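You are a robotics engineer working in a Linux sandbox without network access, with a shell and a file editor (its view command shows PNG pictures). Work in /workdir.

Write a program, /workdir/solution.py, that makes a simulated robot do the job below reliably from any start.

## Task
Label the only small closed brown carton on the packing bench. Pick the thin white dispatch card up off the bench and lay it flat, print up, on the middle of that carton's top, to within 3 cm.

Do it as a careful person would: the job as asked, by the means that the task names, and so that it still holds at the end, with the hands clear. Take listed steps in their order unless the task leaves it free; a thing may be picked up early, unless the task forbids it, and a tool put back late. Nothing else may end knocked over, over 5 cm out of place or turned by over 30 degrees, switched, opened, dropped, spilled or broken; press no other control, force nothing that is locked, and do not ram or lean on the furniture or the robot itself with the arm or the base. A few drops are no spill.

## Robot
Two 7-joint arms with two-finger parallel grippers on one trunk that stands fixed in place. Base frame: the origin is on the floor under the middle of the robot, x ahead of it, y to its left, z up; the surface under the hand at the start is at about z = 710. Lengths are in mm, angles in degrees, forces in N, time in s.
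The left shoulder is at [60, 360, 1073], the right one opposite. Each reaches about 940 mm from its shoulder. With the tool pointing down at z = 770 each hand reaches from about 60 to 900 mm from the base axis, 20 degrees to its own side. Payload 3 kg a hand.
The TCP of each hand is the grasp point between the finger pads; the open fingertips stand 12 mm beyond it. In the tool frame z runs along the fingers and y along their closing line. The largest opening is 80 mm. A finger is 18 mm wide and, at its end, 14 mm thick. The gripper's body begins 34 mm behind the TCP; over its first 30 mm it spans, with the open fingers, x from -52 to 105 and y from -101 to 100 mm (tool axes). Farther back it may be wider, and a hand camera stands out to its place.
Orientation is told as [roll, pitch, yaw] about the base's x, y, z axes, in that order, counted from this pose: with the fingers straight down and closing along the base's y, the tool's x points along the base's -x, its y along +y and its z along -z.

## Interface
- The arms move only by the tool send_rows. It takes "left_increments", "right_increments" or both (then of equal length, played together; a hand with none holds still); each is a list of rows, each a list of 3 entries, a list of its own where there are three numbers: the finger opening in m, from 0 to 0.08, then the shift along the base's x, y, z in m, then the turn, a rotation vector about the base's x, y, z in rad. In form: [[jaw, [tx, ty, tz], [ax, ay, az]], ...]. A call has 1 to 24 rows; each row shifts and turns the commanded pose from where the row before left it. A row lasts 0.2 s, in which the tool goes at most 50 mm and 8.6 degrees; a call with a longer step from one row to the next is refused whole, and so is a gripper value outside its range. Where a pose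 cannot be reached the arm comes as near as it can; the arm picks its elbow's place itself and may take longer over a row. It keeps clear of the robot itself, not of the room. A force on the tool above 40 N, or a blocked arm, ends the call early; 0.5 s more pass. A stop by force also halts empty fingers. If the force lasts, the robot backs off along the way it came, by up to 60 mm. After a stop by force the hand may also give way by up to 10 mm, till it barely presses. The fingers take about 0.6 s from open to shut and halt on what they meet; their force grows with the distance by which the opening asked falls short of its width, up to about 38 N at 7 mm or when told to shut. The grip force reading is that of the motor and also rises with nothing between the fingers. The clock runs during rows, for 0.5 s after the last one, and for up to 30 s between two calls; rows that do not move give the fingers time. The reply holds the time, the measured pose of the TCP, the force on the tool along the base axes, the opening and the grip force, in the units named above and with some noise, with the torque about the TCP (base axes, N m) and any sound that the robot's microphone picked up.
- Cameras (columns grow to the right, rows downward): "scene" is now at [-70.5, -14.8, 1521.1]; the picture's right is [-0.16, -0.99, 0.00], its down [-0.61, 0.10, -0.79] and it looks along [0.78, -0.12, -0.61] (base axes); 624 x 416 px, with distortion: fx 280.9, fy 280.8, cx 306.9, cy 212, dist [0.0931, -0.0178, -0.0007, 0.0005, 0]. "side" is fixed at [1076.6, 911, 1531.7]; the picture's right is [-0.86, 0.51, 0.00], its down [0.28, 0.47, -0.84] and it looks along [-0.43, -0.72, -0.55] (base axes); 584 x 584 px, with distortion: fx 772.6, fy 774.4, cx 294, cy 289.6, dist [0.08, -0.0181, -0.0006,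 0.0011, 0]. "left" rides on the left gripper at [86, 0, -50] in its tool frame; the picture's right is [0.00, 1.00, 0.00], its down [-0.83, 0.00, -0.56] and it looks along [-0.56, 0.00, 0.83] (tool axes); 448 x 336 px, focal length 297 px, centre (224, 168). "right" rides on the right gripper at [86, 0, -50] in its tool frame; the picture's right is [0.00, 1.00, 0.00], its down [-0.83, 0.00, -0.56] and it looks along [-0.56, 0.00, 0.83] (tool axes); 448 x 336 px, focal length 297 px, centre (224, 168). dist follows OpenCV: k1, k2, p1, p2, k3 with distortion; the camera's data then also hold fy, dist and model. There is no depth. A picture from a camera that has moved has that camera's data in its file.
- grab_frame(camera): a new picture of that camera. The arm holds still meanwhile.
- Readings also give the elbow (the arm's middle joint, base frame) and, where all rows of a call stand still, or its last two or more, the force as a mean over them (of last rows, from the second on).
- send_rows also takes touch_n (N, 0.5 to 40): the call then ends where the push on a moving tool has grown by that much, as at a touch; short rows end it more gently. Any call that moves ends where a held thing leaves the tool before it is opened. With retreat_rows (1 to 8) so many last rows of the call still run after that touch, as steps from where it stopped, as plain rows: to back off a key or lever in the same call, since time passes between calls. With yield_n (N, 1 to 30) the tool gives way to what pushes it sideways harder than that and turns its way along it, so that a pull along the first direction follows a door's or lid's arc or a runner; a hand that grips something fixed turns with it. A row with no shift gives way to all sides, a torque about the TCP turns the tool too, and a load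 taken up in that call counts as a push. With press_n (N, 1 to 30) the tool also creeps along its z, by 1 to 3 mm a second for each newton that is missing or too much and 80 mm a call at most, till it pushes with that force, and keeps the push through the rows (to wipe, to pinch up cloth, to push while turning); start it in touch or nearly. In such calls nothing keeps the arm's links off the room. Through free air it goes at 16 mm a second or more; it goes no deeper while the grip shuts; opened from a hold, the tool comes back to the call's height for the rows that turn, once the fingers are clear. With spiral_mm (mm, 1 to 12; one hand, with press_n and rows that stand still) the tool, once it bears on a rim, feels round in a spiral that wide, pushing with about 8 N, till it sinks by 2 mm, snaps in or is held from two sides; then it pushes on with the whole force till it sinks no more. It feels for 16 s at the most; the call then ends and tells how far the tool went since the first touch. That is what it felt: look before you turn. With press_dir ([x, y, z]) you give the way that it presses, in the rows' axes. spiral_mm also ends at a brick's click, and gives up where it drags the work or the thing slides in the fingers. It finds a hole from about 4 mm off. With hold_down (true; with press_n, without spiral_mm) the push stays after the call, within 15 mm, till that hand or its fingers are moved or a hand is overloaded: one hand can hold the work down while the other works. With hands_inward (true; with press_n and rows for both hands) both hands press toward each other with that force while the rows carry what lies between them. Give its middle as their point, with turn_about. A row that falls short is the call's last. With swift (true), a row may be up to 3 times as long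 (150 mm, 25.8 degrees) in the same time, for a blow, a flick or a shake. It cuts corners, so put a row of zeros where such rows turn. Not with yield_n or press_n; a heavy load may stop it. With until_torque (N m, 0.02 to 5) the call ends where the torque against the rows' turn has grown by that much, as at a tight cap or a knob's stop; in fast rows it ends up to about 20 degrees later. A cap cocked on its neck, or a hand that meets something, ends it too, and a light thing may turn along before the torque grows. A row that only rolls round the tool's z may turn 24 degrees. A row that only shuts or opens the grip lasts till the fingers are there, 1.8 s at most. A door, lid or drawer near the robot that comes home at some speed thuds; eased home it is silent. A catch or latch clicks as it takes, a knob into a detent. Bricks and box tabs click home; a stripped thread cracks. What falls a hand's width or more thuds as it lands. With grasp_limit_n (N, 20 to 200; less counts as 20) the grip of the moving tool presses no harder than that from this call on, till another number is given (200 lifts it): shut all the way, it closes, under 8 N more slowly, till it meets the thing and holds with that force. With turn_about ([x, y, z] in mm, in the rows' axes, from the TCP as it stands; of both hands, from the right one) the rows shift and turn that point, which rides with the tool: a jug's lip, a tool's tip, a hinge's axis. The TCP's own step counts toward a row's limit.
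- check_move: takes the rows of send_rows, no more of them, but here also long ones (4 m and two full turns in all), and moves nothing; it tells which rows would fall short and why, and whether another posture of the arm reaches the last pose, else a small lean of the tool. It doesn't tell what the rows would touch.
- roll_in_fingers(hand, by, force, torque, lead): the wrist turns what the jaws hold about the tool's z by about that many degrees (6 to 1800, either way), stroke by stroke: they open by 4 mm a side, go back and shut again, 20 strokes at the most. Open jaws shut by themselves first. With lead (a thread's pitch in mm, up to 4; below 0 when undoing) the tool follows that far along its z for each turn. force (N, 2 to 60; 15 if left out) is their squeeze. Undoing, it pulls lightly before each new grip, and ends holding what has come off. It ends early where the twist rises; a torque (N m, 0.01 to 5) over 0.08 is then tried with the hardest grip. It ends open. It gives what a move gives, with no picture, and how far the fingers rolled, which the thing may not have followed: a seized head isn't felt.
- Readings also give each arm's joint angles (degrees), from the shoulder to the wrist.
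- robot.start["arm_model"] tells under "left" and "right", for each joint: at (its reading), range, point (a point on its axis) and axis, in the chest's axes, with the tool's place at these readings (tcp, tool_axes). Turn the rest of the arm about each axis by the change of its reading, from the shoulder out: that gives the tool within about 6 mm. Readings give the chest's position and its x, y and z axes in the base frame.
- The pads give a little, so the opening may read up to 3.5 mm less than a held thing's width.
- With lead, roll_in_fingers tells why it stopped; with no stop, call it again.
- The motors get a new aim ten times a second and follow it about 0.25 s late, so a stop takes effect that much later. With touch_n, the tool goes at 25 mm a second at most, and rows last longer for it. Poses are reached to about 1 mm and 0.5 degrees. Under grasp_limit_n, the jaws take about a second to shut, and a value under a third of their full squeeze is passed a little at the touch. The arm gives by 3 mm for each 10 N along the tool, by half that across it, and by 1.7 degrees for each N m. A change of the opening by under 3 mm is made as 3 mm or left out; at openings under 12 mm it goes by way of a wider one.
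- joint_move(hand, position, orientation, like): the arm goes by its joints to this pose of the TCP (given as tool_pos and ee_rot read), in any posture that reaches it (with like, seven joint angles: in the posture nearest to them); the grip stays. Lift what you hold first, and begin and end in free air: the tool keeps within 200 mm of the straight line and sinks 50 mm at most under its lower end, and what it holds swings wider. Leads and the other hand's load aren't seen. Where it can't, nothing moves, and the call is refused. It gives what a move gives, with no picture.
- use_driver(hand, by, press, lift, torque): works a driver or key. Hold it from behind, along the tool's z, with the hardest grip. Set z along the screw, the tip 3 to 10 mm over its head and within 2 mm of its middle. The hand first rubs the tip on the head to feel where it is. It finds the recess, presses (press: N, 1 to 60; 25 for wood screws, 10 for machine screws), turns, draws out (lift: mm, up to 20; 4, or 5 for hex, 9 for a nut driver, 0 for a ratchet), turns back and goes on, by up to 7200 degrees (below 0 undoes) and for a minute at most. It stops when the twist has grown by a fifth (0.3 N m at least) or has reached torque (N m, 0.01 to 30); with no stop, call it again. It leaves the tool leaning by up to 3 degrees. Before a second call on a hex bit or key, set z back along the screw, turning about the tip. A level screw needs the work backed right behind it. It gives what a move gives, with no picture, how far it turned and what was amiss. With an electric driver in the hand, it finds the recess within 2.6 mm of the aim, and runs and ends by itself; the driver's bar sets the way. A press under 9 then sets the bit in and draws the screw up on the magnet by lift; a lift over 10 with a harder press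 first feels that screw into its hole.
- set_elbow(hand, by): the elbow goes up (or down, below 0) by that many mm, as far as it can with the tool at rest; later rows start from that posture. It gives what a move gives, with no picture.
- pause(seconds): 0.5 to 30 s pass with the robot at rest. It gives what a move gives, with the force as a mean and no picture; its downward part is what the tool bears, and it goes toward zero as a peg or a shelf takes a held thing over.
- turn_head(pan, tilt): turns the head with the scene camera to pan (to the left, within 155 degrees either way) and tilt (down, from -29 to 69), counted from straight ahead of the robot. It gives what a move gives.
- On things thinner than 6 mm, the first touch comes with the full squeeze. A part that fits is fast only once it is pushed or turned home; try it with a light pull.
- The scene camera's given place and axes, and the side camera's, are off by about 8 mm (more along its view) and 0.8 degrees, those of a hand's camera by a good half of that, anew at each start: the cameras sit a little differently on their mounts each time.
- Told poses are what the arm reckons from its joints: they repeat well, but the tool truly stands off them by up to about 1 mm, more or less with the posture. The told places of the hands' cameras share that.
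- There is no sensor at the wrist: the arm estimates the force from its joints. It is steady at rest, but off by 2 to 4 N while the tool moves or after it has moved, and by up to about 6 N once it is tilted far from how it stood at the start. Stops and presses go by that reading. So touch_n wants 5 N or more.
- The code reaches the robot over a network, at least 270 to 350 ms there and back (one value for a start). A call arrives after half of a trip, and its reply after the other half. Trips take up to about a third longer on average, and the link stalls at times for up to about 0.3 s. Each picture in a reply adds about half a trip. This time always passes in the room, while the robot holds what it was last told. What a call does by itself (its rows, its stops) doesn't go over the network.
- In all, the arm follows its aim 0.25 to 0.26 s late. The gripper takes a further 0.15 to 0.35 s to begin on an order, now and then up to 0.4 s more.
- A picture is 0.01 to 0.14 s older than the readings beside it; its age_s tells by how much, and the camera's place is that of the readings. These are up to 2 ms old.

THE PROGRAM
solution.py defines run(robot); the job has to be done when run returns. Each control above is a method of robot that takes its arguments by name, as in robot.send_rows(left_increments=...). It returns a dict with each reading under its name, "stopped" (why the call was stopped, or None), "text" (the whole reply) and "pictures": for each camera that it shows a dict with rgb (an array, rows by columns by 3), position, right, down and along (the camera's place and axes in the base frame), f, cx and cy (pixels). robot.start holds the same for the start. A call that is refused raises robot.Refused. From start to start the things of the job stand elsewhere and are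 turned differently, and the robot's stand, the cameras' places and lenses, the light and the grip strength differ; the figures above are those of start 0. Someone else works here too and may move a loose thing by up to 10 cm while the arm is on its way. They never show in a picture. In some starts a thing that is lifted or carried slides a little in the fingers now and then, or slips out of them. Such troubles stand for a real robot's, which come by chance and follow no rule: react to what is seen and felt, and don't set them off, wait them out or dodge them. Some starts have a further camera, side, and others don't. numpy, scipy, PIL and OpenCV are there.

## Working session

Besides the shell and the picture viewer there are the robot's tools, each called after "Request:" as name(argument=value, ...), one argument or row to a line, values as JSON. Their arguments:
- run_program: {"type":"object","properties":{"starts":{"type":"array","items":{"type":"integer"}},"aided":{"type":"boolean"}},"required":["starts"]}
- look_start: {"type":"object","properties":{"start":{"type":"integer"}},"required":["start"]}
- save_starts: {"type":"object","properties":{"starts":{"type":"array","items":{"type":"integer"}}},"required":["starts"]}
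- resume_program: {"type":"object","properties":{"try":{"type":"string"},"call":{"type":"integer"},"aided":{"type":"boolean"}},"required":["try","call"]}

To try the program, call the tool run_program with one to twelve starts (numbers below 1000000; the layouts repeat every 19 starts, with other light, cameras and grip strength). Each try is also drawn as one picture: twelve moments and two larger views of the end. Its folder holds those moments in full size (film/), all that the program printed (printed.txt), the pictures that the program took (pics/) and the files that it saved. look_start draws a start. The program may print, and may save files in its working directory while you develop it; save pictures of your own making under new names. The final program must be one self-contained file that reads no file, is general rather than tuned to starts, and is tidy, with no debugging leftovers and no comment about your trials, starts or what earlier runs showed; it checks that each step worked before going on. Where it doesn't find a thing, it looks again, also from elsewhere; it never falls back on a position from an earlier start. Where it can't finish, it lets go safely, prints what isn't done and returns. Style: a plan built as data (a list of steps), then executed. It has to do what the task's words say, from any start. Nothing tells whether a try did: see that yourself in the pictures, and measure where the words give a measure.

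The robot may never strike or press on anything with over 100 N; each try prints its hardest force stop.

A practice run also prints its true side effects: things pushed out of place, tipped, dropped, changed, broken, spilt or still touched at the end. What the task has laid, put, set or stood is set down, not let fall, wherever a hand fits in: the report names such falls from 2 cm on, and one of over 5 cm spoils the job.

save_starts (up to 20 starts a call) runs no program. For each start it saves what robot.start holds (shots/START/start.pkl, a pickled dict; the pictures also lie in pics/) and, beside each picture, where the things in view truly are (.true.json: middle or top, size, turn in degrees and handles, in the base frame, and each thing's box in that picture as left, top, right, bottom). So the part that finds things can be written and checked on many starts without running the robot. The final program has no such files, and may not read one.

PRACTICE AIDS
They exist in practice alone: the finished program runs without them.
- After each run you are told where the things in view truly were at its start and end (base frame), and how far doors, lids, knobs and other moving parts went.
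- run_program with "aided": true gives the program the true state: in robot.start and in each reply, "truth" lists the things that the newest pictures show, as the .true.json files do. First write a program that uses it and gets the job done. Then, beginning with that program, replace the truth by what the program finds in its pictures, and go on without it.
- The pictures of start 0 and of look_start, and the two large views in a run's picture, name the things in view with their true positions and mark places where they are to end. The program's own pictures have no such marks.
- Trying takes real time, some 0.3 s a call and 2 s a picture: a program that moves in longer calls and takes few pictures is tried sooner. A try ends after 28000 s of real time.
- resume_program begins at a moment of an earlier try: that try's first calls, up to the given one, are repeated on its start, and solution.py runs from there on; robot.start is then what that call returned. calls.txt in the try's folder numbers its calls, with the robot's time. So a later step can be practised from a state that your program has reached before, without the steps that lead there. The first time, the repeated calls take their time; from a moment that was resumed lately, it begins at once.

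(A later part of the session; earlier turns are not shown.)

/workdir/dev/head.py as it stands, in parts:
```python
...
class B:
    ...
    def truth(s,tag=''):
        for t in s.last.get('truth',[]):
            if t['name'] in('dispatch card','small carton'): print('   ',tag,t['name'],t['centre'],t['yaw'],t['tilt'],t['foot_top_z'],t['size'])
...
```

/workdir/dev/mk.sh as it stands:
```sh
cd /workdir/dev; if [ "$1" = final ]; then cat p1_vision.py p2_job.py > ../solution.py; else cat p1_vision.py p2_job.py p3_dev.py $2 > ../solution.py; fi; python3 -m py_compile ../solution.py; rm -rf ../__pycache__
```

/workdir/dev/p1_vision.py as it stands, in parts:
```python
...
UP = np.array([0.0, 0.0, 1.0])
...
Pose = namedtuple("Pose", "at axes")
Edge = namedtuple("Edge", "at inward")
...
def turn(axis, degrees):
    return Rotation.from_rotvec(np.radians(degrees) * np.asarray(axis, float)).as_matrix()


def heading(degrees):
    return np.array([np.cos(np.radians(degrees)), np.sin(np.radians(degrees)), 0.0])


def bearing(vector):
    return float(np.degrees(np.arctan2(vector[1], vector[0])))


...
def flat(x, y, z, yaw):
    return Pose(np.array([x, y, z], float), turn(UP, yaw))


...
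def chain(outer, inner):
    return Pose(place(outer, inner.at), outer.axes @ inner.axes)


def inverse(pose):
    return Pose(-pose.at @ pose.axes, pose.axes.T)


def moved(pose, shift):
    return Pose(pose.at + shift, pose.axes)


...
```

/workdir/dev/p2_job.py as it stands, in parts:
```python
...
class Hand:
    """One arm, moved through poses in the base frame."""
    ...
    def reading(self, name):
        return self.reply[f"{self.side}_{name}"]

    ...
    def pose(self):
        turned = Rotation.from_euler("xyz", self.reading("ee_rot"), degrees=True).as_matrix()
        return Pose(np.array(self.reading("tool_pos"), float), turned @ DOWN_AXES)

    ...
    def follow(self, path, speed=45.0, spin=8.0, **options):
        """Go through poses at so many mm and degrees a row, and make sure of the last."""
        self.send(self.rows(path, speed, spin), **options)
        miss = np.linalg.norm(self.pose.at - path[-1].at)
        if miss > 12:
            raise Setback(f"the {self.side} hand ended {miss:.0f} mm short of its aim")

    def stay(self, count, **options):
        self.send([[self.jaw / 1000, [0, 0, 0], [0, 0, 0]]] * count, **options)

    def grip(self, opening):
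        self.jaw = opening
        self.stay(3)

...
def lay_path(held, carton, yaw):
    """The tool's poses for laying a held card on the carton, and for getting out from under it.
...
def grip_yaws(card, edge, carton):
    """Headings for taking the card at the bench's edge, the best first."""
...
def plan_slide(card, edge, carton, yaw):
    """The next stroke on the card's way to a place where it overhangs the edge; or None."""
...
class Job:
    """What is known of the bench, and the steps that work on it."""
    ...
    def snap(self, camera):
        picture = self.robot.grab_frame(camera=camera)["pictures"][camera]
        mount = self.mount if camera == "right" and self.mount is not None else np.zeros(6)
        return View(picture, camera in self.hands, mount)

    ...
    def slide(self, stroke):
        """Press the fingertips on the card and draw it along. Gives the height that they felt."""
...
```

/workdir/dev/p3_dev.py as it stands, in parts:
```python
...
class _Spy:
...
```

```bash
cd /workdir; cat dev/p3_dev.py; cat dev/kin.py; cat dev/head.py; cat dev/mont.py; cat dev/tv.py; cat dev/vv.py
```

```text
# ================= practice logging =================
import pickle, time, traceback
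_run = run
class _Spy:
    def __init__(s, r): s._r = r; s.truth = {}; s.t = 0; s.n = 0; s.last = {}; s.calls = 0
    def __getattr__(s, n):
        f = getattr(s._r, n)
        if n in ('start', 'Refused'): return f
        def g(**k):
            out = f(**k); s.calls += 1
            if 't' in out: s.t = out['t']; s.last = out
            if out.get('stopped'): print('   [stop]', s.calls, n, out['stopped'])
            tail = out['text'].split('head pan, tilt')[-1].split('\n')[1:]
            if n != 'check_move' and tail and not out.get('stopped'): print('   [text]', s.calls, tail)
            if n == 'check_move' and 'short' in out['text']: print('   [check]', s.calls, out['text'][:170])
            if n == 'grab_frame' and 'truth' in out:
                new = {t['name']: t for t in out['truth']}
                for name in ('dispatch card', 'small carton'):
                    a, b = s.truth.get(name), new.get(name)
                    if a and b and name == 'small carton' and (gap(a['centre'], b['centre']) > 1.5): print('   [CARTON MOVED]', s.calls, a['centre'], a['yaw'], b['centre'], b['yaw'])
                s.truth.update(new)
            return out
        return g
def _err(p, t, card):
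    if p is None: return 'None (true %s %s tilt %s)' % (t['centre'], t['yaw'], t['tilt']) if t else 'None'
    if not t: return str(p.at.round(0))
    return 'true %s %s tilt %s err %.1f %.1f %.1f yaw %.1f' % (t['centre'], t['yaw'], t['tilt'], *(p.at - t['centre'] - (0 if card else 46) * UP), wrap(yaw_of(p) - t['yaw'] - 90 * card, 180))
def run(robot):
    spy = _Spy(robot); rec = []; G = globals(); state = {}
    snap = Job.snap
    def snap2(job, camera):
        v = snap(job, camera); state['job'] = job
        if spy.truth: rec.append(dict(picture=v.picture, camera=camera, mount=job.mount, truth=dict(spy.truth), step=state.get('step'), left=tuple(job.left.pose), call=spy.calls))
        return v
    Job.snap = snap2
    fc, fk, fm, fe = find_card, find_carton, fit_mount, find_edge
    def find_card2(v, *a):
        p = fc(v, *a); print('   card', spy.calls, _err(p, spy.truth.get('dispatch card'), 1), '%.2f ink %.3f' % (card_support(v, p), ink(v, p)) if p else ''); return p
    def find_carton2(v, *a):
        p = fk(v, *a); print('   carton', spy.calls, _err(p, spy.truth.get('small carton'), 0), '%.2f' % carton_support(v, p) if p else ''); return p
    def fit_mount2(*a):
        r = fm(*a); print('   mount', r[0].round(2), round(r[1], 2)); return r
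    def find_edge2(*a):
        r = fe(*a); print('   edge', r and (r.at.round(1), round(bearing(r.inward), 1))); return r
    G.update(find_card=find_card2, find_carton=find_carton2, fit_mount=fit_mount2, find_edge=find_edge2)
    def logged(step):
        def act(job):
            state['step'] = step.aim; print('==', step.aim, 'call', spy.calls, 't', spy.t, 'cpu %.0f' % time.process_time()); step.action(job)
        return step._replace(action=act)
    PLAN[:] = [logged(s) for s in PLAN]
    try: _run(spy)
    except Exception: traceback.print_exc(file=__import__('sys').stdout)
    if rec: pickle.dump(rec, open('rec.pkl', 'wb'))
import numpy as np, pickle, json, cv2
from scipy.spatial.transform import Rotation as Rot
def load(s): return pickle.load(open(f'/workdir/shots/{s}/start.pkl','rb'))
def truth(s):
    out={}
    for c in ('scene','left','right','side'):
        try:
            for t in json.load(open(f'/workdir/shots/{s}/pics/000_{c}.true.json'))['things']: out[t['name']]=t
        except FileNotFoundError: pass
    return out
def rod(a,t):
    K=np.array([[0,-a[2],a[1]],[a[2],0,-a[0]],[-a[1],a[0],0]])
    return np.eye(3)+np.sin(t)*K+(1-np.cos(t))*K@K
class Arm:
    def __init__(s,start,hand):
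        m=start['arm_model'][hand]; s.q0=np.radians(m['at']); s.lim=np.radians(m['range'])
        c=np.array(start['chest position'])
        s.p=np.array(m['point'])+c; s.a=np.array(m['axis']); s.a/=np.linalg.norm(s.a,axis=1)[:,None]
        s.tcp=np.array(m['tcp'])+c; s.R=np.array(m['tool_axes']).T
    def fk(s,q):
        R=np.eye(3); t=np.zeros(3); P=[];A=[]
        for i in range(7):
            P.append(R@s.p[i]+t); A.append(R@s.a[i])
            Ri=rod(s.a[i],q[i]-s.q0[i]); t=R@(s.p[i]-Ri@s.p[i])+t; R=R@Ri
        return R@s.tcp+t,R@s.R,np.array(P),np.array(A)
    def ik(s,p,R,q,it=80,margin=np.radians(3)):
        q=q.copy()
        for k in range(it):
            pp,RR,P,A=s.fk(q)
            e=np.r_[(p-pp)/300,Rot.from_matrix(R@RR.T).as_rotvec()]
            if np.linalg.norm(e)<1e-3: return q,True
            J=np.vstack([np.cross(A,pp-P).T/300,A.T])
            dq=J.T@np.linalg.solve(J@J.T+0.003*np.eye(6),e)
            n=np.abs(dq).max()
            if n>0.4: dq*=0.4/n
            q=np.clip(q+dq,s.lim[:,0]+margin,s.lim[:,1]-margin)
        return q,False
def level(yaw,side,pitch=0):
    y=np.radians(yaw);p=np.radians(pitch)
    z=np.array([np.cos(y)*np.cos(p),np.sin(y)*np.cos(p),-np.sin(p)])
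    x=side*np.array([-np.sin(y),np.cos(y),0])
    return np.column_stack([x,np.cross(z,x),z])
def ray(c,uv):
    uv=np.atleast_2d(np.array(uv,float))
    K=np.array([[c['f'],0,c['cx']],[0,c.get('fy',c['f']),c['cy']],[0,0,1]])
    n=cv2.undistortPoints(uv[:,None,:],K,np.array(c.get('dist',np.zeros(5)),float))[:,0]
    return n[:,:1]*np.array(c['right'])+n[:,1:]*np.array(c['down'])+np.array(c['along'])
def onz(c,uv,z):
    d=ray(c,uv); o=np.array(c['position']); return o+d*((z-o[2])/d[:,2])[:,None]
import numpy as np
from scipy.spatial.transform import Rotation as Rot
DOWN=np.diag([-1.0,1.0,-1.0])
def level(yaw,side,pitch=0):
    y=np.radians(yaw);p=np.radians(pitch)
    z=np.array([np.cos(y)*np.cos(p),np.sin(y)*np.cos(p),-np.sin(p)])
    x=side*np.array([-np.sin(y),np.cos(y),0])
    return np.column_stack([x,np.cross(z,x),z])
def rpy(R): return Rot.from_matrix(R@DOWN.T).as_euler('xyz',degrees=True).tolist()
class B:
    def __init__(s,robot): s.r=robot; s.last=robot.start; s.jaw={h:min(0.08,robot.start[h+'_gripper_width']/1000) for h in('left','right')}
    def pos(s,h): return np.array(s.last[h+'_tool_pos'])
    def rot(s,h): return Rot.from_euler('xyz',s.last[h+'_ee_rot'],degrees=True).as_matrix()@DOWN
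    def show(s,h,tag=''):
        l=s.last
        print(tag,'t',l['t'],l[h+'_tool_pos'],l[h+'_ee_rot'],'F',l[h+'_contact_force'],'w',l[h+'_gripper_width'],l[h+'_finger_force'],'q',l[h+'_joint angles'],l['stopped'],list(l.get('pictures',{})))
    def truth(s,tag=''):
        for t in s.last.get('truth',[]):
            if t['name'] in('dispatch card','small carton'): print('   ',tag,t['name'],t['centre'],t['yaw'],t['tilt'],t['foot_top_z'],t['size'])
    def thing(s,n):
        return [t for t in s.last['truth'] if t['name']==n][0]
    def rows(s,h,rows,tag='',**k):
        s.last=s.r.send_rows(**{h+'_increments':rows},**k); s.show(h,tag); return s.last
    def go(s,h,p=None,R=None,jaw=None,step=40,tag='',d=None,**k):
        if jaw is not None: s.jaw[h]=jaw
        if d is None: d=np.zeros(3) if p is None else np.array(p,float)-s.pos(h)
        d=np.array(d,float)
        w=np.zeros(3) if R is None else Rot.from_matrix(R@s.rot(h).T).as_rotvec()
        n=int(max(1,np.ceil(np.linalg.norm(d)/step),np.ceil(np.linalg.norm(w)/0.13)))
        rows=[[s.jaw[h],(d/n/1000).tolist(),(w/n).tolist()]]*n
        for i in range(0,n,24):
            s.rows(h,rows[i:i+24],tag,**k)
            if s.last['stopped']: break
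        return s.last
    def grab(s,c):
        r=s.r.grab_frame(camera=c)
        if 'truth' in r: s.last=dict(s.last,truth=r['truth']); s.truth(c)
        return r
import sys,glob
from PIL import Image, ImageDraw
def mont(files,out,cols=4,scale=1.0):
    ims=[Image.open(f).convert('RGB') for f in files]
    w=int(448*scale);h=int(336*scale)
    M=Image.new('RGB',(w*min(cols,len(ims)),h*((len(ims)+cols-1)//cols)))
    for i,(im,f) in enumerate(zip(ims,files)):
        k=min(w/im.width,h/im.height); im=im.resize((int(im.width*k),int(im.height*k)),Image.LANCZOS)
        ImageDraw.Draw(im).text((4,4),f.split('/')[-1][:-4],fill=(255,0,0)); M.paste(im,(w*(i%cols),h*(i//cols)))
    M.save(out)
if __name__=='__main__':
    mont(sys.argv[3:],'/tmp/m.png',int(sys.argv[1]),float(sys.argv[2]))
import sys,time
from kin import load,truth
from p1_vision import *
def err(p,t): return '   --None--      ' if p is None else '%5.1f %5.1f %5.1f'%(*(p.at[:2]-t['centre'][:2]),wrap(yaw_of(p)-t['yaw']-(90 if 'card' in t['name'] else 0),180))
for s in range(int(sys.argv[1]),int(sys.argv[2])):
    d=load(s);T=truth(s);out=[];t0=time.time()
    for cam in ('scene','left','right'):
        v=View(d['pictures'][cam],cam!='scene')
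        c=find_card(v,flat(0,0,710,0),WORK_AREA); k=find_carton(v,710,WORK_AREA); e=find_edge(v,710)
        out.append('%s C %s %.2f %.2f K %s %.2f E %s'%(cam[0],err(c,T['dispatch card']),card_support(v,c) if c else 0,ink(v,c) if c else 0,err(k,T['small carton']),carton_support(v,k) if k else 0,'%3.0f %4.1f'%(e.at[0],bearing(e.inward)) if e else '  None  '))
    print('%2d'%s,' | '.join(out).replace('   --None--       0.00 0.00','-').replace('   --None--       0.00','-'),'%.1f'%(time.time()-t0))
from kin import load,truth
from p1_vision import *
def draw(v,k,img):
    img=img.copy()
    for grp,col in zip(carton_lines(v,k),((0,255,0),(0,128,255))):
        for a,b in v.project(grp): cv2.line(img,tuple(np.round(a*16).astype(int)),tuple(np.round(b*16).astype(int)),col,1,cv2.LINE_AA,4)
    return img
g=lambda x:np.repeat(np.clip(x*255,0,255).astype(np.uint8)[...,None],3,2)
if __name__=='__main__':
  tiles=[]
  for s,cam in ((0,'left'),(5,'left'),(15,'left'),(16,'left'),(19,'left'),(24,'left'),(32,'left'),(34,'left'),(35,'left'),(36,'scene')):
    d=load(s);t=truth(s)['small carton'];v=View(d['pictures'][cam],cam!='scene')
    k=fit_carton(v,flat(*t['centre'][:2],801,t['yaw']))
    c=v.project(k.at-45*UP); 
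    crop=lambda im:cv2.getRectSubPix(im,(220,220),tuple(map(float,c)))
    print(s,k.at[:2]-t['centre'][:2],wrap(yaw_of(k)-t['yaw'],180),carton_support(v,k))
    tiles.append(np.hstack([crop(draw(v,k,v.picture['rgb'])),crop(g(v.brown)),crop(g(v.warm))]))
  cv2.imwrite('/tmp/m.png',np.vstack([np.hstack(tiles[i:i+2]) for i in range(0,10,2)])[...,::-1])
```

```bash
cd /workdir; cat runs/010_start0/printed.txt; ls runs/010_start0 runs/010_start0/pics runs/010_start0/film; cut -c1-200 runs/010_start0/calls.txt | tail -50
```

```text
== clear the view call 0 t 0 cpu 1
== gauge the camera call 2 t 5.0 cpu 1
   card 4 true [700.0, -362.0, 710.0] -90.0 tilt 0 err -7.2 4.3 0.0 yaw 0.0 1.00 ink 0.000
   card 7 true [700.0, -362.0, 710.0] -90.0 tilt 0 err 2.5 -1.4 0.0 yaw -0.2 1.00 ink 0.099
   card 10 true [700.0, -362.0, 710.0] -90.0 tilt 0 err 3.2 0.8 0.0 yaw -0.1 1.00 ink 0.105
   card 13 true [700.0, -362.0, 710.0] -90.0 tilt 0 err 1.4 -2.1 0.0 yaw -0.1 1.00 ink 0.081
   card 16 true [700.0, -362.0, 710.0] -90.0 tilt 0 err -1.8 -2.0 0.0 yaw -0.2 1.00 ink 0.104
   mount [ 3.72 -0.68 -0.3  -0.03 -0.11 -0.  ] 0.14
== find the bench's front edge call 16 t 22.6 cpu 2
   edge (array([520.6,  -7.4, 710. ]), 1.0)
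   edge (array([ 550. , -188.2,  710. ]), 0.2)
== find the carton and the card call 21 t 31.3 cpu 2
   carton 23 true [646.0, 277.0, 755.0] -119.0 tilt 0 err -14.2 -1.9 0.0 yaw 0.4 1.00
   carton 26 true [646.0, 277.0, 755.0] -119.0 tilt 0 err 1.7 0.4 0.0 yaw 3.6 0.83
   card 26 None (true [700.0, -362.0, 710.0] -90.0 tilt 0) 
   card 29 true [700.0, -362.0, 710.0] -90.0 tilt 0 err -0.0 0.7 0.0 yaw -0.1 1.00 ink 0.100
== slide the card over the bench's edge call 29 t 43.6 cpu 3
   card 39 true [680.0, -349.0, 710.0] -90.0 tilt 0 err 0.1 0.5 0.0 yaw 0.3 1.00 ink 0.099
   card 42 true [680.0, -349.0, 710.0] -90.0 tilt 0 err 0.1 0.2 0.0 yaw 0.3 1.00 ink 0.096
   card 53 true [572.0, -273.0, 710.0] -90.0 tilt 0 err 0.2 0.1 0.0 yaw -0.3 1.00 ink 0.100
   card 63 true [571.0, -255.0, 710.0] -90.0 tilt 0 err 0.3 0.8 0.0 yaw -0.6 1.00 ink 0.100
== take the card by its faces call 63 t 109.0 cpu 5
   card 72 true [571.0, -255.0, 710.0] -90.0 tilt 0 err 0.3 0.7 0.0 yaw -0.8 1.00 ink 0.101
   card 80 true [601.0, -255.0, 936.0] -90.0 tilt 0 err 0.5 1.3 -1.7 yaw -0.5 0.98 ink 0.108
== carry the card to the carton call 80 t 138.1 cpu 5
   card 87 true [649.0, 279.0, 924.0] -25.0 tilt 15 err 0.3 -1.1 -0.2 yaw -0.6 0.74 ink 0.054
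   carton 87 true [646.0, 277.0, 755.0] -119.0 tilt 0 err -1.8 0.8 0.0 yaw 0.4 0.81
== lay the card down call 87 t 150.1 cpu 6
   card 89 true [648.0, 280.0, 828.0] -25.0 tilt 15 err -0.1 0.3 0.3 yaw -0.6 0.67 ink 0.038
Could not lay the card down: the right hand ended 544 mm short of its aim
== find the carton and the card call 99 t 171.7 cpu 6
Could not find the carton and the card: the right hand ended 545 mm short of its aim
== find the carton and the card call 101 t 174.0 cpu 6
Could not find the carton and the card: the right hand ended 545 mm short of its aim
== find the carton and the card call 103 t 176.3 cpu 6
Could not find the carton and the card: the right hand ended 545 mm short of its aim
runs/010_start0:
calls.txt
film
film.png
pics
printed.txt
rec.pkl
solution.py

runs/010_start0/film:
00_0s.png
01_12s.png
02_25s.png
03_33s.png
04_53s.png
05_71s.png
06_82s.png
07_101s.png
08_119s.png
09_143s.png
10_159s.png
11_179s.png

runs/010_start0/pics:
000_left.json
000_left.png
000_right.json
000_right.png
000_scene.json
000_scene.png
000_side.json
000_side.png
005_scene.json
005_scene.png
008_right.json
008_right.png
012_right.json
012_right.png
016_right.json
016_right.png
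019_right.json
019_right.png
022_scene.json
022_scene.png
026_right.json
026_right.png
028_scene.json
028_scene.png
031_right.json
031_right.png
035_right.json
035_right.png
049_right.json
049_right.png
052_right.json
052_right.png
067_right.json
067_right.png
080_right.json
080_right.png
084_right.json
084_right.png
091_right.json
091_right.png
101_right.json
101_right.png
106_right.json
106_right.png
109_right.json
109_right.png
112_right.json
112_right.png
56 99.0 s send_rows
57 100.8 s send_rows
58 102.8 s send_rows
59 104.3 s send_rows
60 105.7 s send_rows
61 106.1 s check_move
62 109.0 s send_rows
63 109.3 s grab_frame
64 110.3 s check_move
65 112.3 s send_rows
66 112.7 s grab_frame
67 114.7 s send_rows
68 118.5 s joint_move
69 119.0 s check_move
70 122.0 s send_rows
71 123.8 s send_rows
72 124.2 s grab_frame
73 127.2 s send_rows
74 128.3 s send_rows
75 130.1 s send_rows
76 133.5 s send_rows
77 135.5 s send_rows
78 135.9 s check_move
79 138.1 s send_rows
80 138.5 s grab_frame
81 139.1 s check_move
82 139.5 s check_move
83 142.9 s send_rows
84 143.3 s grab_frame
85 149.1 s send_rows
86 150.1 s send_rows
87 150.5 s grab_frame
88 153.7 s send_rows
89 154.0 s grab_frame
90 155.9 s send_rows
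91 157.6 s send_rows
92 159.0 s send_rows
93 160.5 s send_rows
94 162.4 s send_rows
95 163.9 s send_rows
96 167.1 s send_rows
97 169.2 s send_rows
98 170.2 s send_rows
99 171.7 s send_rows
100 172.7 s send_rows
101 174.0 s send_rows
102 175.0 s send_rows
103 176.3 s send_rows
104 177.3 s send_rows
105 178.6 s send_rows
```

View /workdir/runs/010_start0/film.png

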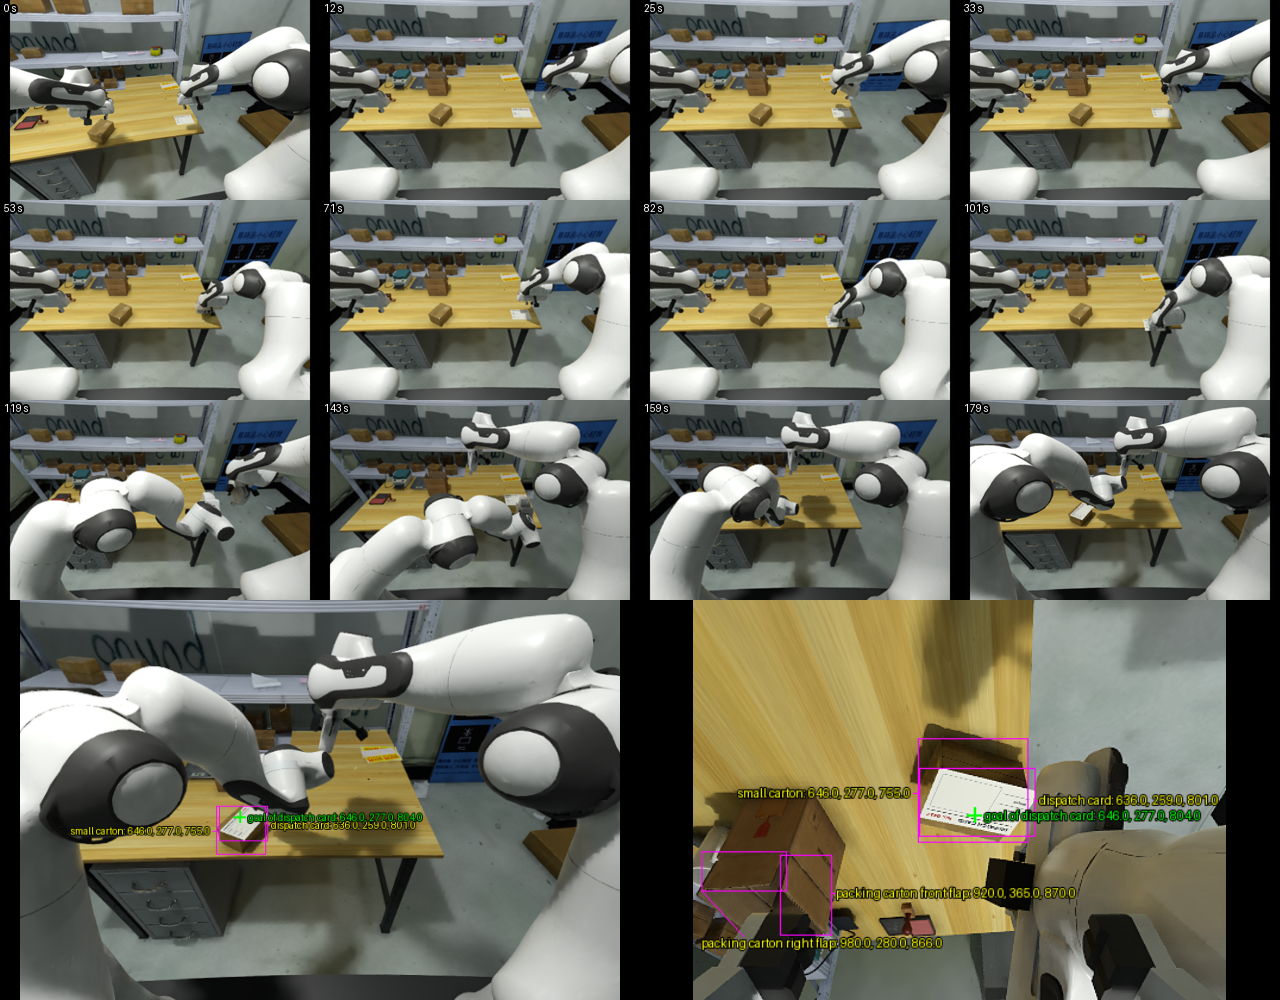

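```bash
cd /workdir; cat > dev/x_lay.py <<'EOF'

def run(robot):
    spy = _Spy(robot); job = Job(spy)
    def T(tag):
        job.snap('right'); t = spy.truth['dispatch card']; L = job.left
        print(tag, t['centre'], t['yaw'], t['tilt'], t['foot_top_z'], '| tcp', L.pose.at.round(1), 'w', L.reading('gripper_width'), 'F', L.reading('contact_force'), 'pitch', round(np.degrees(np.arcsin(-L.pose.axes[2,2])),1))
    self = job; job.left.jaw = 0.0
    T('start')
    k = spy.truth['small carton']; c = spy.truth['dispatch card']
    job.carton = flat(*k['centre'][:2], 801, k['yaw'])
    yaw = bearing(job.left.pose.axes[:, 2]); print('yaw', yaw)
    card = Pose(np.array(c['centre'], float), turn(np.cross(UP, heading(yaw)), 15) @ turn(UP, c['yaw'] + 90))
    job.held = chain(inverse(job.left.pose), card); print(job.held)
    job.lay_yaw = yaw
    down, opened, ramp, away = lay_path(self.held, self.carton, self.lay_yaw)[0]
    self.left.follow([down], speed=3, touch_n=8); T('down')
    self.left.jaw = 12.0
    self.left.follow([opened], speed=2); T('opened')
    for share in np.linspace(0.25, 1, 4):
        self.left.jaw = 12 + 24 * share
        twist = Rotation.from_matrix(ramp.axes @ opened.axes.T).as_rotvec()
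        self.left.follow([Pose(opened.at + share * (ramp.at - opened.at),
                               Rotation.from_rotvec(share * twist).as_matrix() @ opened.axes)], speed=2.5, spin=2); T('ramp')
    for s in np.linspace(0, 1, 7)[1:]:
        self.left.follow([Pose(ramp.at + s * (away.at - ramp.at), away.axes)], speed=4); T('away')
EOF
sh dev/mk.sh dev x_lay.py
```

```text
(no output)
```

Request:
resume_program(
  try="runs/010_start0",
  call=89,
  aided=true,
)

```text
start 0: the program ran to its end; ended at 179 s after 25 calls; force stops 0; side effects: none; picture: runs/011_start0/film.png
truly, at the start (base frame, mm): dispatch card middle [700.0, -362.0, 710.0], turned -90.0 degrees; small carton middle [646.0, 277.0, 755.0], turned -119.0 degrees
truly, at the end (base frame, mm): dispatch card middle [642.0, 275.0, 801.0], turned -27.0 degrees; small carton middle [646.0, 277.0, 755.0], turned -119.0 degrees; packing carton front flap middle [920.0, 365.0, 870.0], turned to 6.0 degrees (shut -90.0, open 60.0); packing carton right flap middle [980.0, 280.0, 866.0], turned to 5.0 degrees (shut -90.0, open 60.0); packing carton middle [980.0, 365.0, 773.0], turned -90.0 degrees; packing carton left flap middle [980.0, 450.0, 866.0], turned to 7.0 degrees (shut -90.0, open 60.0)
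truly, parts that move: packing carton front flap turns from -90 (shut) to 60 (open) degrees: 6 at the start, 6 to 6 on the way, 6 at the end; packing carton right flap turns from -90 (shut) to 60 (open) degrees: 5 at the start, 5 to 5 on the way, 5 at the end; packing carton left flap turns from -90 (shut) to 60 (open) degrees: 7 at the start, 7 to 7 on the way, 7 at the end; packing carton back flap turns from -90 (shut) to 60 (open) degrees: 4 at the start, 4 to 4 on the way, 4 at the end
start [648.0, 280.0, 828.0] -25.0 15 [814.0, 842.0] | tcp [629.  239.7 840.4] w 0.0 F [-0.2, 2.0, -1.9] pitch 15.0
yaw 65.28038433768991
Pose(at=array([-0.40877441, -0.44440641, 46.24376073]), axes=array([[-4.89355835e-03,  9.99973334e-01,  5.42066330e-03],
       [ 2.28537325e-05, -5.42061637e-03,  9.99985308e-01],
       [ 9.99988026e-01,  4.89361033e-03,  3.67297942e-06]]))
down [647.0, 281.0, 818.0] -25.0 15 [804.0, 831.0] | tcp [628.  240.  829.5] w 0.0 F [1.2, 1.4, -0.5] pitch 15.0
opened [644.0, 276.0, 817.0] -27.0 17 [801.0, 833.0] | tcp [629.2 240.  834.5] w 12.2 F [0.0, 2.8, -0.2] pitch 15.3
ramp [644.0, 276.0, 816.0] -27.0 17 [801.0, 832.0] | tcp [629.  241.6 836.1] w 17.9 F [-0.9, 1.2, -0.1] pitch 19.7
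ramp [643.0, 277.0, 816.0] -27.0 16 [801.0, 831.0] | tcp [629.9 242.5 838.1] w 23.9 F [-1.8, 0.5, -0.6] pitch 25.1
ramp [643.0, 277.0, 816.0] -27.0 16 [801.0, 830.0] | tcp [630.9 243.8 839.4] w 30.0 F [0.3, -1.0, 0.9] pitch 30.1
ramp [642.0, 277.0, 816.0] -28.0 16 [801.0, 830.0] | tcp [629.7 245.  841. ] w 36.1 F [0.5, 0.2, -1.4] pitch 34.8
away [642.0, 275.0, 814.0] -28.0 14 [801.0, 827.0] | tcp [627.9 236.9 841.4] w 36.1 F [0.2, 1.0, 0.1] pitch 34.8
away [642.0, 275.0, 811.0] -28.0 11 [801.0, 822.0] | tcp [623.3 229.9 841.1] w 36.1 F [-1.0, 2.0, -0.5] pitch 35.5
away [642.0, 275.0, 801.0] -27.0 0 [801.0, 801.0] | tcp [621.  223.6 840.2] w 36.1 F [-0.6, 1.3, -0.2] pitch 34.8
away [642.0, 275.0, 801.0] -27.0 0 [801.0, 801.0] | tcp [617.3 216.9 840.7] w 36.1 F [0.6, 1.0, -2.1] pitch 34.8
away [642.0, 275.0, 801.0] -27.0 0 [801.0, 801.0] | tcp [614.1 208.5 841.1] w 36.1 F [1.2, 1.0, -2.1] pitch 35.3
away [642.0, 275.0, 801.0] -27.0 0 [801.0, 801.0] | tcp [611.1 201.8 841.1] w 36.1 F [-0.7, 1.5, -0.3] pitch 34.8
```

```bash
cd /workdir; cat > dev/x_peek.py <<'EOF'

def run(robot):
    spy = _Spy(robot); job = Job(spy)
    job.snap('right'); t = spy.truth['dispatch card']; L = job.left
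    print(t['centre'], t['yaw'], t['tilt'], t['foot_top_z'], '| tcp', L.pose.at.round(1), 'w', L.reading('gripper_width'), 'F', L.reading('contact_force'), 'pitch', round(np.degrees(np.arcsin(-L.pose.axes[2,2])),1))
EOF
sh dev/mk.sh dev x_peek.py
```

```text
(no output)
```

Request:
resume_program(
  try="runs/010_start0",
  call=91,
  aided=true,
)

```text
start 0: the program ran to its end; ended at 158 s after 1 calls; force stops 0; side effects: dispatch card is still touched; dispatch card doesn't lie flat; picture: runs/012_start0/film.png
truly, at the start (base frame, mm): dispatch card middle [700.0, -362.0, 710.0], turned -90.0 degrees; small carton middle [646.0, 277.0, 755.0], turned -119.0 degrees
truly, at the end (base frame, mm): dispatch card middle [643.0, 273.0, 818.0], turned -27.0 degrees; small carton middle [646.0, 277.0, 755.0], turned -119.0 degrees; packing carton front flap middle [920.0, 365.0, 870.0], turned to 6.0 degrees (shut -90.0, open 60.0); packing carton right flap middle [980.0, 280.0, 866.0], turned to 5.0 degrees (shut -90.0, open 60.0); packing carton middle [980.0, 365.0, 773.0], turned -90.0 degrees; packing carton left flap middle [980.0, 450.0, 866.0], turned to 7.0 degrees (shut -90.0, open 60.0); packing carton back flap middle [1039.0, 365.0, 870.0], turned to 4.0 degrees (shut -90.0, open 60.0)
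truly, parts that move: packing carton front flap turns from -90 (shut) to 60 (open) degrees: 6 at the start, 6 to 6 on the way, 6 at the end; packing carton right flap turns from -90 (shut) to 60 (open) degrees: 5 at the start, 5 to 5 on the way, 5 at the end; packing carton left flap turns from -90 (shut) to 60 (open) degrees: 7 at the start, 7 to 7 on the way, 7 at the end; packing carton back flap turns from -90 (shut) to 60 (open) degrees: 4 at the start, 4 to 4 on the way, 4 at the end
[643.0, 273.0, 818.0] -27.0 19 [801.0, 835.0] | tcp [628.9 241.8 834.7] w 12.2 F [-0.5, 1.2, -0.5] pitch 15.0
```

Request:
resume_program(
  try="runs/010_start0",
  call=95,
  aided=true,
)

```text
start 0: the program ran to its end; ended at 165 s after 1 calls; force stops 0; side effects: dispatch card is still touched; dispatch card doesn't lie flat; picture: runs/013_start0/film.png
truly, at the start (base frame, mm): dispatch card middle [700.0, -362.0, 710.0], turned -90.0 degrees; small carton middle [646.0, 277.0, 755.0], turned -119.0 degrees
truly, at the end (base frame, mm): dispatch card middle [642.0, 270.0, 817.0], turned -26.0 degrees; small carton middle [646.0, 277.0, 755.0], turned -119.0 degrees; packing carton front flap middle [920.0, 365.0, 870.0], turned to 6.0 degrees (shut -90.0, open 60.0); packing carton right flap middle [980.0, 280.0, 866.0], turned to 5.0 degrees (shut -90.0, open 60.0); packing carton middle [980.0, 365.0, 773.0], turned -90.0 degrees; packing carton left flap middle [980.0, 450.0, 866.0], turned to 7.0 degrees (shut -90.0, open 60.0); packing carton back flap middle [1039.0, 365.0, 870.0], turned to 4.0 degrees (shut -90.0, open 60.0)
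truly, parts that move: packing carton front flap turns from -90 (shut) to 60 (open) degrees: 6 at the start, 6 to 6 on the way, 6 at the end; packing carton right flap turns from -90 (shut) to 60 (open) degrees: 5 at the start, 5 to 5 on the way, 5 at the end; packing carton left flap turns from -90 (shut) to 60 (open) degrees: 7 at the start, 7 to 7 on the way, 7 at the end; packing carton back flap turns from -90 (shut) to 60 (open) degrees: 4 at the start, 4 to 4 on the way, 4 at the end
[642.0, 270.0, 817.0] -26.0 18 [801.0, 833.0] | tcp [631.6 244.7 841.7] w 36.1 F [0.3, 1.0, -0.9] pitch 34.9
```

```bash
cd /workdir; cat > dev/x_lay.py <<'EOF'

def run(robot):
    spy = _Spy(robot); job = Job(spy)
    def T(tag):
        job.snap('right'); t = spy.truth['dispatch card']; L = job.left
        print(tag, t['centre'], t['yaw'], t['tilt'], t['foot_top_z'], '| tcp', L.pose.at.round(1), 'w', L.reading('gripper_width'), 'F', L.reading('contact_force'), 'pitch', round(np.degrees(np.arcsin(-L.pose.axes[2,2])),1))
    self = job; job.left.jaw = 0.0
    T('start')
    yaw = bearing(job.left.pose.axes[:, 2]); print('yaw', yaw)
    L = job.left
    L.grip(12.0); T('open12')
    L.stay(5); T('wait')
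    L.grip(16.0); T('open16')
    for i in range(8):
        L.follow([moved(L.pose, -4 * heading(yaw))], speed=4); T('back')
EOF
sh dev/mk.sh dev x_lay.py
```

```text
(no output)
```

Request:
resume_program(
  try="runs/010_start0",
  call=90,
  aided=true,
)

```text
start 0: the program ran to its end; ended at 178 s after 23 calls; force stops 0; side effects: dispatch card is still touched; dispatch card doesn't lie flat; picture: runs/014_start0/film.png
truly, at the start (base frame, mm): dispatch card middle [700.0, -362.0, 710.0], turned -90.0 degrees; small carton middle [646.0, 277.0, 755.0], turned -119.0 degrees
truly, at the end (base frame, mm): dispatch card middle [634.0, 248.0, 812.0], turned -25.0 degrees; small carton middle [646.0, 277.0, 755.0], turned -119.0 degrees; packing carton front flap middle [920.0, 365.0, 870.0], turned to 6.0 degrees (shut -90.0, open 60.0); packing carton right flap middle [980.0, 280.0, 866.0], turned to 5.0 degrees (shut -90.0, open 60.0); packing carton middle [980.0, 365.0, 773.0], turned -90.0 degrees; packing carton left flap middle [980.0, 450.0, 866.0], turned to 7.0 degrees (shut -90.0, open 60.0)
truly, parts that move: packing carton front flap turns from -90 (shut) to 60 (open) degrees: 6 at the start, 6 to 6 on the way, 6 at the end; packing carton right flap turns from -90 (shut) to 60 (open) degrees: 5 at the start, 5 to 5 on the way, 5 at the end; packing carton left flap turns from -90 (shut) to 60 (open) degrees: 7 at the start, 7 to 7 on the way, 7 at the end; packing carton back flap turns from -90 (shut) to 60 (open) degrees: 4 at the start, 4 to 4 on the way, 4 at the end
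start [648.0, 281.0, 817.0] -25.0 15 [803.0, 831.0] | tcp [629.3 239.7 828.9] w 0.0 F [-0.8, 1.4, -2.1] pitch 15.0
yaw 65.78038433768991
open12 [645.0, 274.0, 814.0] -26.0 14 [801.0, 827.0] | tcp [629.3 239.7 829. ] w 12.2 F [-0.8, 1.4, -2.2] pitch 15.0
wait [645.0, 273.0, 814.0] -26.0 14 [801.0, 827.0] | tcp [629.3 239.7 829. ] w 12.2 F [-0.7, 1.4, -2.1] pitch 15.0
open16 [645.0, 272.0, 813.0] -25.0 13 [801.0, 825.0] | tcp [629.3 239.7 829. ] w 16.0 F [-0.7, 1.4, -2.2] pitch 15.0
back [643.0, 269.0, 813.0] -25.0 13 [801.0, 824.0] | tcp [627.3 236.1 828.6] w 16.0 F [1.0, 1.1, 0.2] pitch 15.0
back [642.0, 267.0, 812.0] -25.0 13 [801.0, 824.0] | tcp [625.7 232.6 828.7] w 16.0 F [0.3, 3.0, 0.2] pitch 15.0
back [641.0, 264.0, 812.0] -25.0 12 [801.0, 824.0] | tcp [624.1 229.6 828.7] w 16.0 F [0.3, 1.5, -0.6] pitch 15.0
back [640.0, 261.0, 812.0] -25.0 12 [801.0, 824.0] | tcp [622.6 226.  828.7] w 16.0 F [0.2, 1.2, -2.2] pitch 15.0
back [639.0, 258.0, 812.0] -25.0 12 [801.0, 824.0] | tcp [621.1 222.8 828.5] w 16.0 F [0.1, 1.8, -0.7] pitch 15.0
back [637.0, 255.0, 812.0] -25.0 12 [801.0, 824.0] | tcp [618.6 218.8 828.5] w 16.0 F [-0.3, 3.3, -0.1] pitch 15.0
back [636.0, 252.0, 812.0] -25.0 12 [801.0, 823.0] | tcp [617.4 215.1 828.7] w 16.0 F [0.7, 2.8, 1.3] pitch 15.0
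back [634.0, 249.0, 812.0] -25.0 12 [801.0, 823.0] | tcp [615.9 211.5 828.7] w 16.0 F [1.4, 2.6, -0.6] pitch 15.0
```

```bash
cd /workdir; sed -n 28,56p runs/010_start0/calls.txt; cat > dev/x_slide.py <<'EOF'

def run(robot):
    spy = _Spy(robot); job = Job(spy)
    job.snap('scene')
    send = Hand.send
    def send2(h, rows, **o):
        send(h, rows, **o); print('   ', len(rows), o, h.pose.at.round(1), h.reading('ee_rot'), h.reading('contact_force'), h.reading('gripper_width'), h.reply['text'].split('head pan, tilt')[-1].split('\n')[1:])
    Hand.send = send2
    job.edge = Edge(np.array([550., 0, 710]), heading(0))
    for i in range(2):
        k = spy.truth['small carton']; c = spy.truth['dispatch card']
        job.carton = flat(*k['centre'][:2], 801, k['yaw']); job.card = flat(*c['centre'][:2], 710, c['yaw'] + 90)
        yaws = grip_yaws(job.card, job.edge, job.carton)
        st = plan_slide(job.card, job.edge, job.carton, yaws[0]); print(c['centre'], yaws[0], st.side, st.start.at.round(1), st.shift.round(1))
        print(job.slide(st))
        job.snap('right'); print(spy.truth['dispatch card'])
EOF
sh dev/mk.sh dev x_slide.py
```

```text
28 43.6 s send_rows
29 43.9 s grab_frame
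30 47.9 s send_rows
31 49.5 s send_rows
32 51.1 s send_rows
33 53.0 s send_rows
34 58.0 s send_rows
35 59.5 s send_rows
36 60.9 s send_rows
37 61.3 s check_move
38 64.1 s send_rows
39 64.5 s grab_frame
40 65.1 s check_move
41 66.8 s send_rows
42 67.1 s grab_frame
43 71.2 s send_rows
44 72.9 s send_rows
45 74.5 s send_rows
46 76.4 s send_rows
47 82.0 s send_rows
48 85.0 s send_rows
49 86.5 s send_rows
50 88.0 s send_rows
51 88.3 s check_move
52 91.4 s send_rows
53 91.7 s grab_frame
54 95.7 s send_rows
55 97.3 s send_rows
56 99.0 s send_rows
```

Request:
resume_program(
  try="runs/010_start0",
  call=29,
  aided=true,
)

```text
start 0: the program ran to its end; ended at 82 s after 18 calls; force stops 0; side effects: none; picture: runs/015_start0/film.png
truly, at the start (base frame, mm): dispatch card middle [700.0, -362.0, 710.0], turned -90.0 degrees; small carton middle [646.0, 277.0, 755.0], turned -119.0 degrees
truly, at the end (base frame, mm): dispatch card middle [572.0, -274.0, 710.0], turned -90.0 degrees; small carton middle [646.0, 277.0, 755.0], turned -119.0 degrees
truly, parts that move: packing carton front flap turns from -90 (shut) to 60 (open) degrees: 6 at the start, 6 to 6 on the way, 6 at the end; packing carton right flap turns from -90 (shut) to 60 (open) degrees: 5 at the start, 5 to 5 on the way, 5 at the end
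[700.0, -362.0, 710.0] 0.0 right [ 700.  -401.3  722. ] [-65.2  50.    0. ]
    10 {} [ 700.3 -401.9  831.5] [0.3, 0.0, -0.1] [-0.1, -0.3, -1.1] 23.9 []
    4 {} [ 699.6 -400.9  737.3] [-0.2, 0.0, -0.1] [-0.5, -0.7, -1.8] 23.9 []
    4 {} [ 700.  -401.4  724.8] [0.3, 0.1, 0.0] [-0.3, -1.2, 0.1] 23.9 []
    5 {'press_n': 14.0, 'press_dir': [0, 0, -1]} [ 700.9 -401.9  722.3] [0.1, -0.2, -0.1] [-4.0, -0.4, 12.6] 23.9 []
    21 {'press_n': 14.0, 'press_dir': [0, 0, -1]} [ 640.1 -353.2  722.4] [0.0, -0.8, -0.3] [5.2, -3.9, 15.0] 23.9 []
    3 {} [ 634.2 -351.2  733.3] [0.0, -0.1, -0.2] [0.5, -0.4, -2.5] 23.9 []
    3 {} [ 634.5 -351.4  833.5] [0.0, -0.1, -0.2] [0.4, -0.6, -2.2] 23.9 []
710.3
{'name': 'dispatch card', 'centre': [680.0, -350.0, 710.0], 'size': [148.0, 105.0, 0.0], 'yaw': -90.0, 'tilt': 0, 'foot_top_z': [710.0, 710.0]}
[680.0, -350.0, 710.0] 0.0 right [ 680.  -389.3  722. ] [-110.5   80.     0. ]
    8 {} [ 680.7 -389.4  832.9] [-0.1, 0.0, 0.7] [-1.2, -0.5, -1.7] 23.9 []
    4 {} [ 679.7 -389.1  736.4] [-0.1, 0.1, 1.2] [0.9, -0.3, -1.5] 23.9 []
    4 {} [ 680.6 -389.5  723.8] [0.4, 0.2, 0.7] [-0.9, -0.6, -0.7] 23.9 []
    5 {'press_n': 14.0, 'press_dir': [0, 0, -1]} [ 681.2 -389.3  722.3] [0.1, -0.3, 0.7] [-4.2, 0.1, 14.6] 23.9 []
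    35 {'press_n': 14.0, 'press_dir': [0, 0, -1]} [ 572.5 -310.8  722.3] [0.1, -0.7, 0.6] [4.0, -5.8, 14.3] 24.3 []
    3 {} [ 567.8 -309.   734.8] [0.1, -0.1, 0.6] [-0.3, -0.1, -1.4] 23.9 []
    3 {} [ 567.7 -309.4  834.5] [0.1, -0.2, 0.5] [0.9, 0.0, -2.5] 23.9 []
710.3
{'name': 'dispatch card', 'centre': [572.0, -274.0, 710.0], 'size': [148.0, 105.0, 0.0], 'yaw': -90.0, 'tilt': 0, 'foot_top_z': [710.0, 710.0]}
```

```bash
cd /workdir; sed -i "s|    Hand.send = send2|    def send3(h, rows, **o):\n        send2(h, rows, **o); job.snap('right'); print('        ->', spy.truth['dispatch card']['centre'])\n    Hand.send = send3|; s/range(2)/range(1)/" dev/x_slide.py; sh dev/mk.sh dev x_slide.py
```

```text
(no output)
```

Request:
resume_program(
  try="runs/010_start0",
  call=29,
  aided=true,
)

```text
start 0: the program ran to its end; ended at 66 s after 16 calls; force stops 0; side effects: none; picture: runs/016_start0/film.png
truly, at the start (base frame, mm): dispatch card middle [700.0, -362.0, 710.0], turned -90.0 degrees; small carton middle [646.0, 277.0, 755.0], turned -119.0 degrees
truly, at the end (base frame, mm): dispatch card middle [681.0, -350.0, 710.0], turned -90.0 degrees; small carton middle [646.0, 277.0, 755.0], turned -119.0 degrees
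[700.0, -362.0, 710.0] 0.0 right [ 700.  -401.3  722. ] [-65.2  50.    0. ]
    10 {} [ 699.5 -401.4  832.4] [0.4, 0.0, -0.1] [0.5, -0.3, -0.4] 23.9 []
        -> [700.0, -362.0, 710.0]
    4 {} [ 699.8 -401.4  737.9] [-0.1, 0.1, -0.1] [-0.8, -0.1, -1.1] 23.9 []
        -> [743.0, -399.0, 710.0]
    4 {} [ 700.1 -401.2  722.9] [-0.1, 0.1, -0.1] [-0.5, -1.0, -1.0] 23.9 []
        -> [743.0, -399.0, 710.0]
    5 {'press_n': 14.0, 'press_dir': [0, 0, -1]} [ 702.1 -401.3  722.3] [-0.1, -0.4, 0.0] [-1.6, 0.6, 13.1] 23.9 []
        -> [745.0, -399.0, 710.0]
    21 {'press_n': 14.0, 'press_dir': [0, 0, -1]} [ 640.9 -354.2  722.4] [-0.1, -0.9, -0.3] [7.1, -5.3, 15.4] 23.9 []
        -> [684.0, -352.0, 710.0]
    3 {} [ 634.6 -350.6  732.4] [0.0, -0.1, -0.3] [0.4, -1.0, -0.7] 23.9 []
        -> [681.0, -350.0, 710.0]
    3 {} [ 634.3 -351.4  832.8] [0.0, -0.2, -0.2] [-0.7, -0.8, -1.0] 23.9 []
        -> [681.0, -350.0, 710.0]
710.3
{'name': 'dispatch card', 'centre': [681.0, -350.0, 710.0], 'size': [148.0, 105.0, 0.0], 'yaw': -90.0, 'tilt': 0, 'foot_top_z': [710.0, 710.0]}
```

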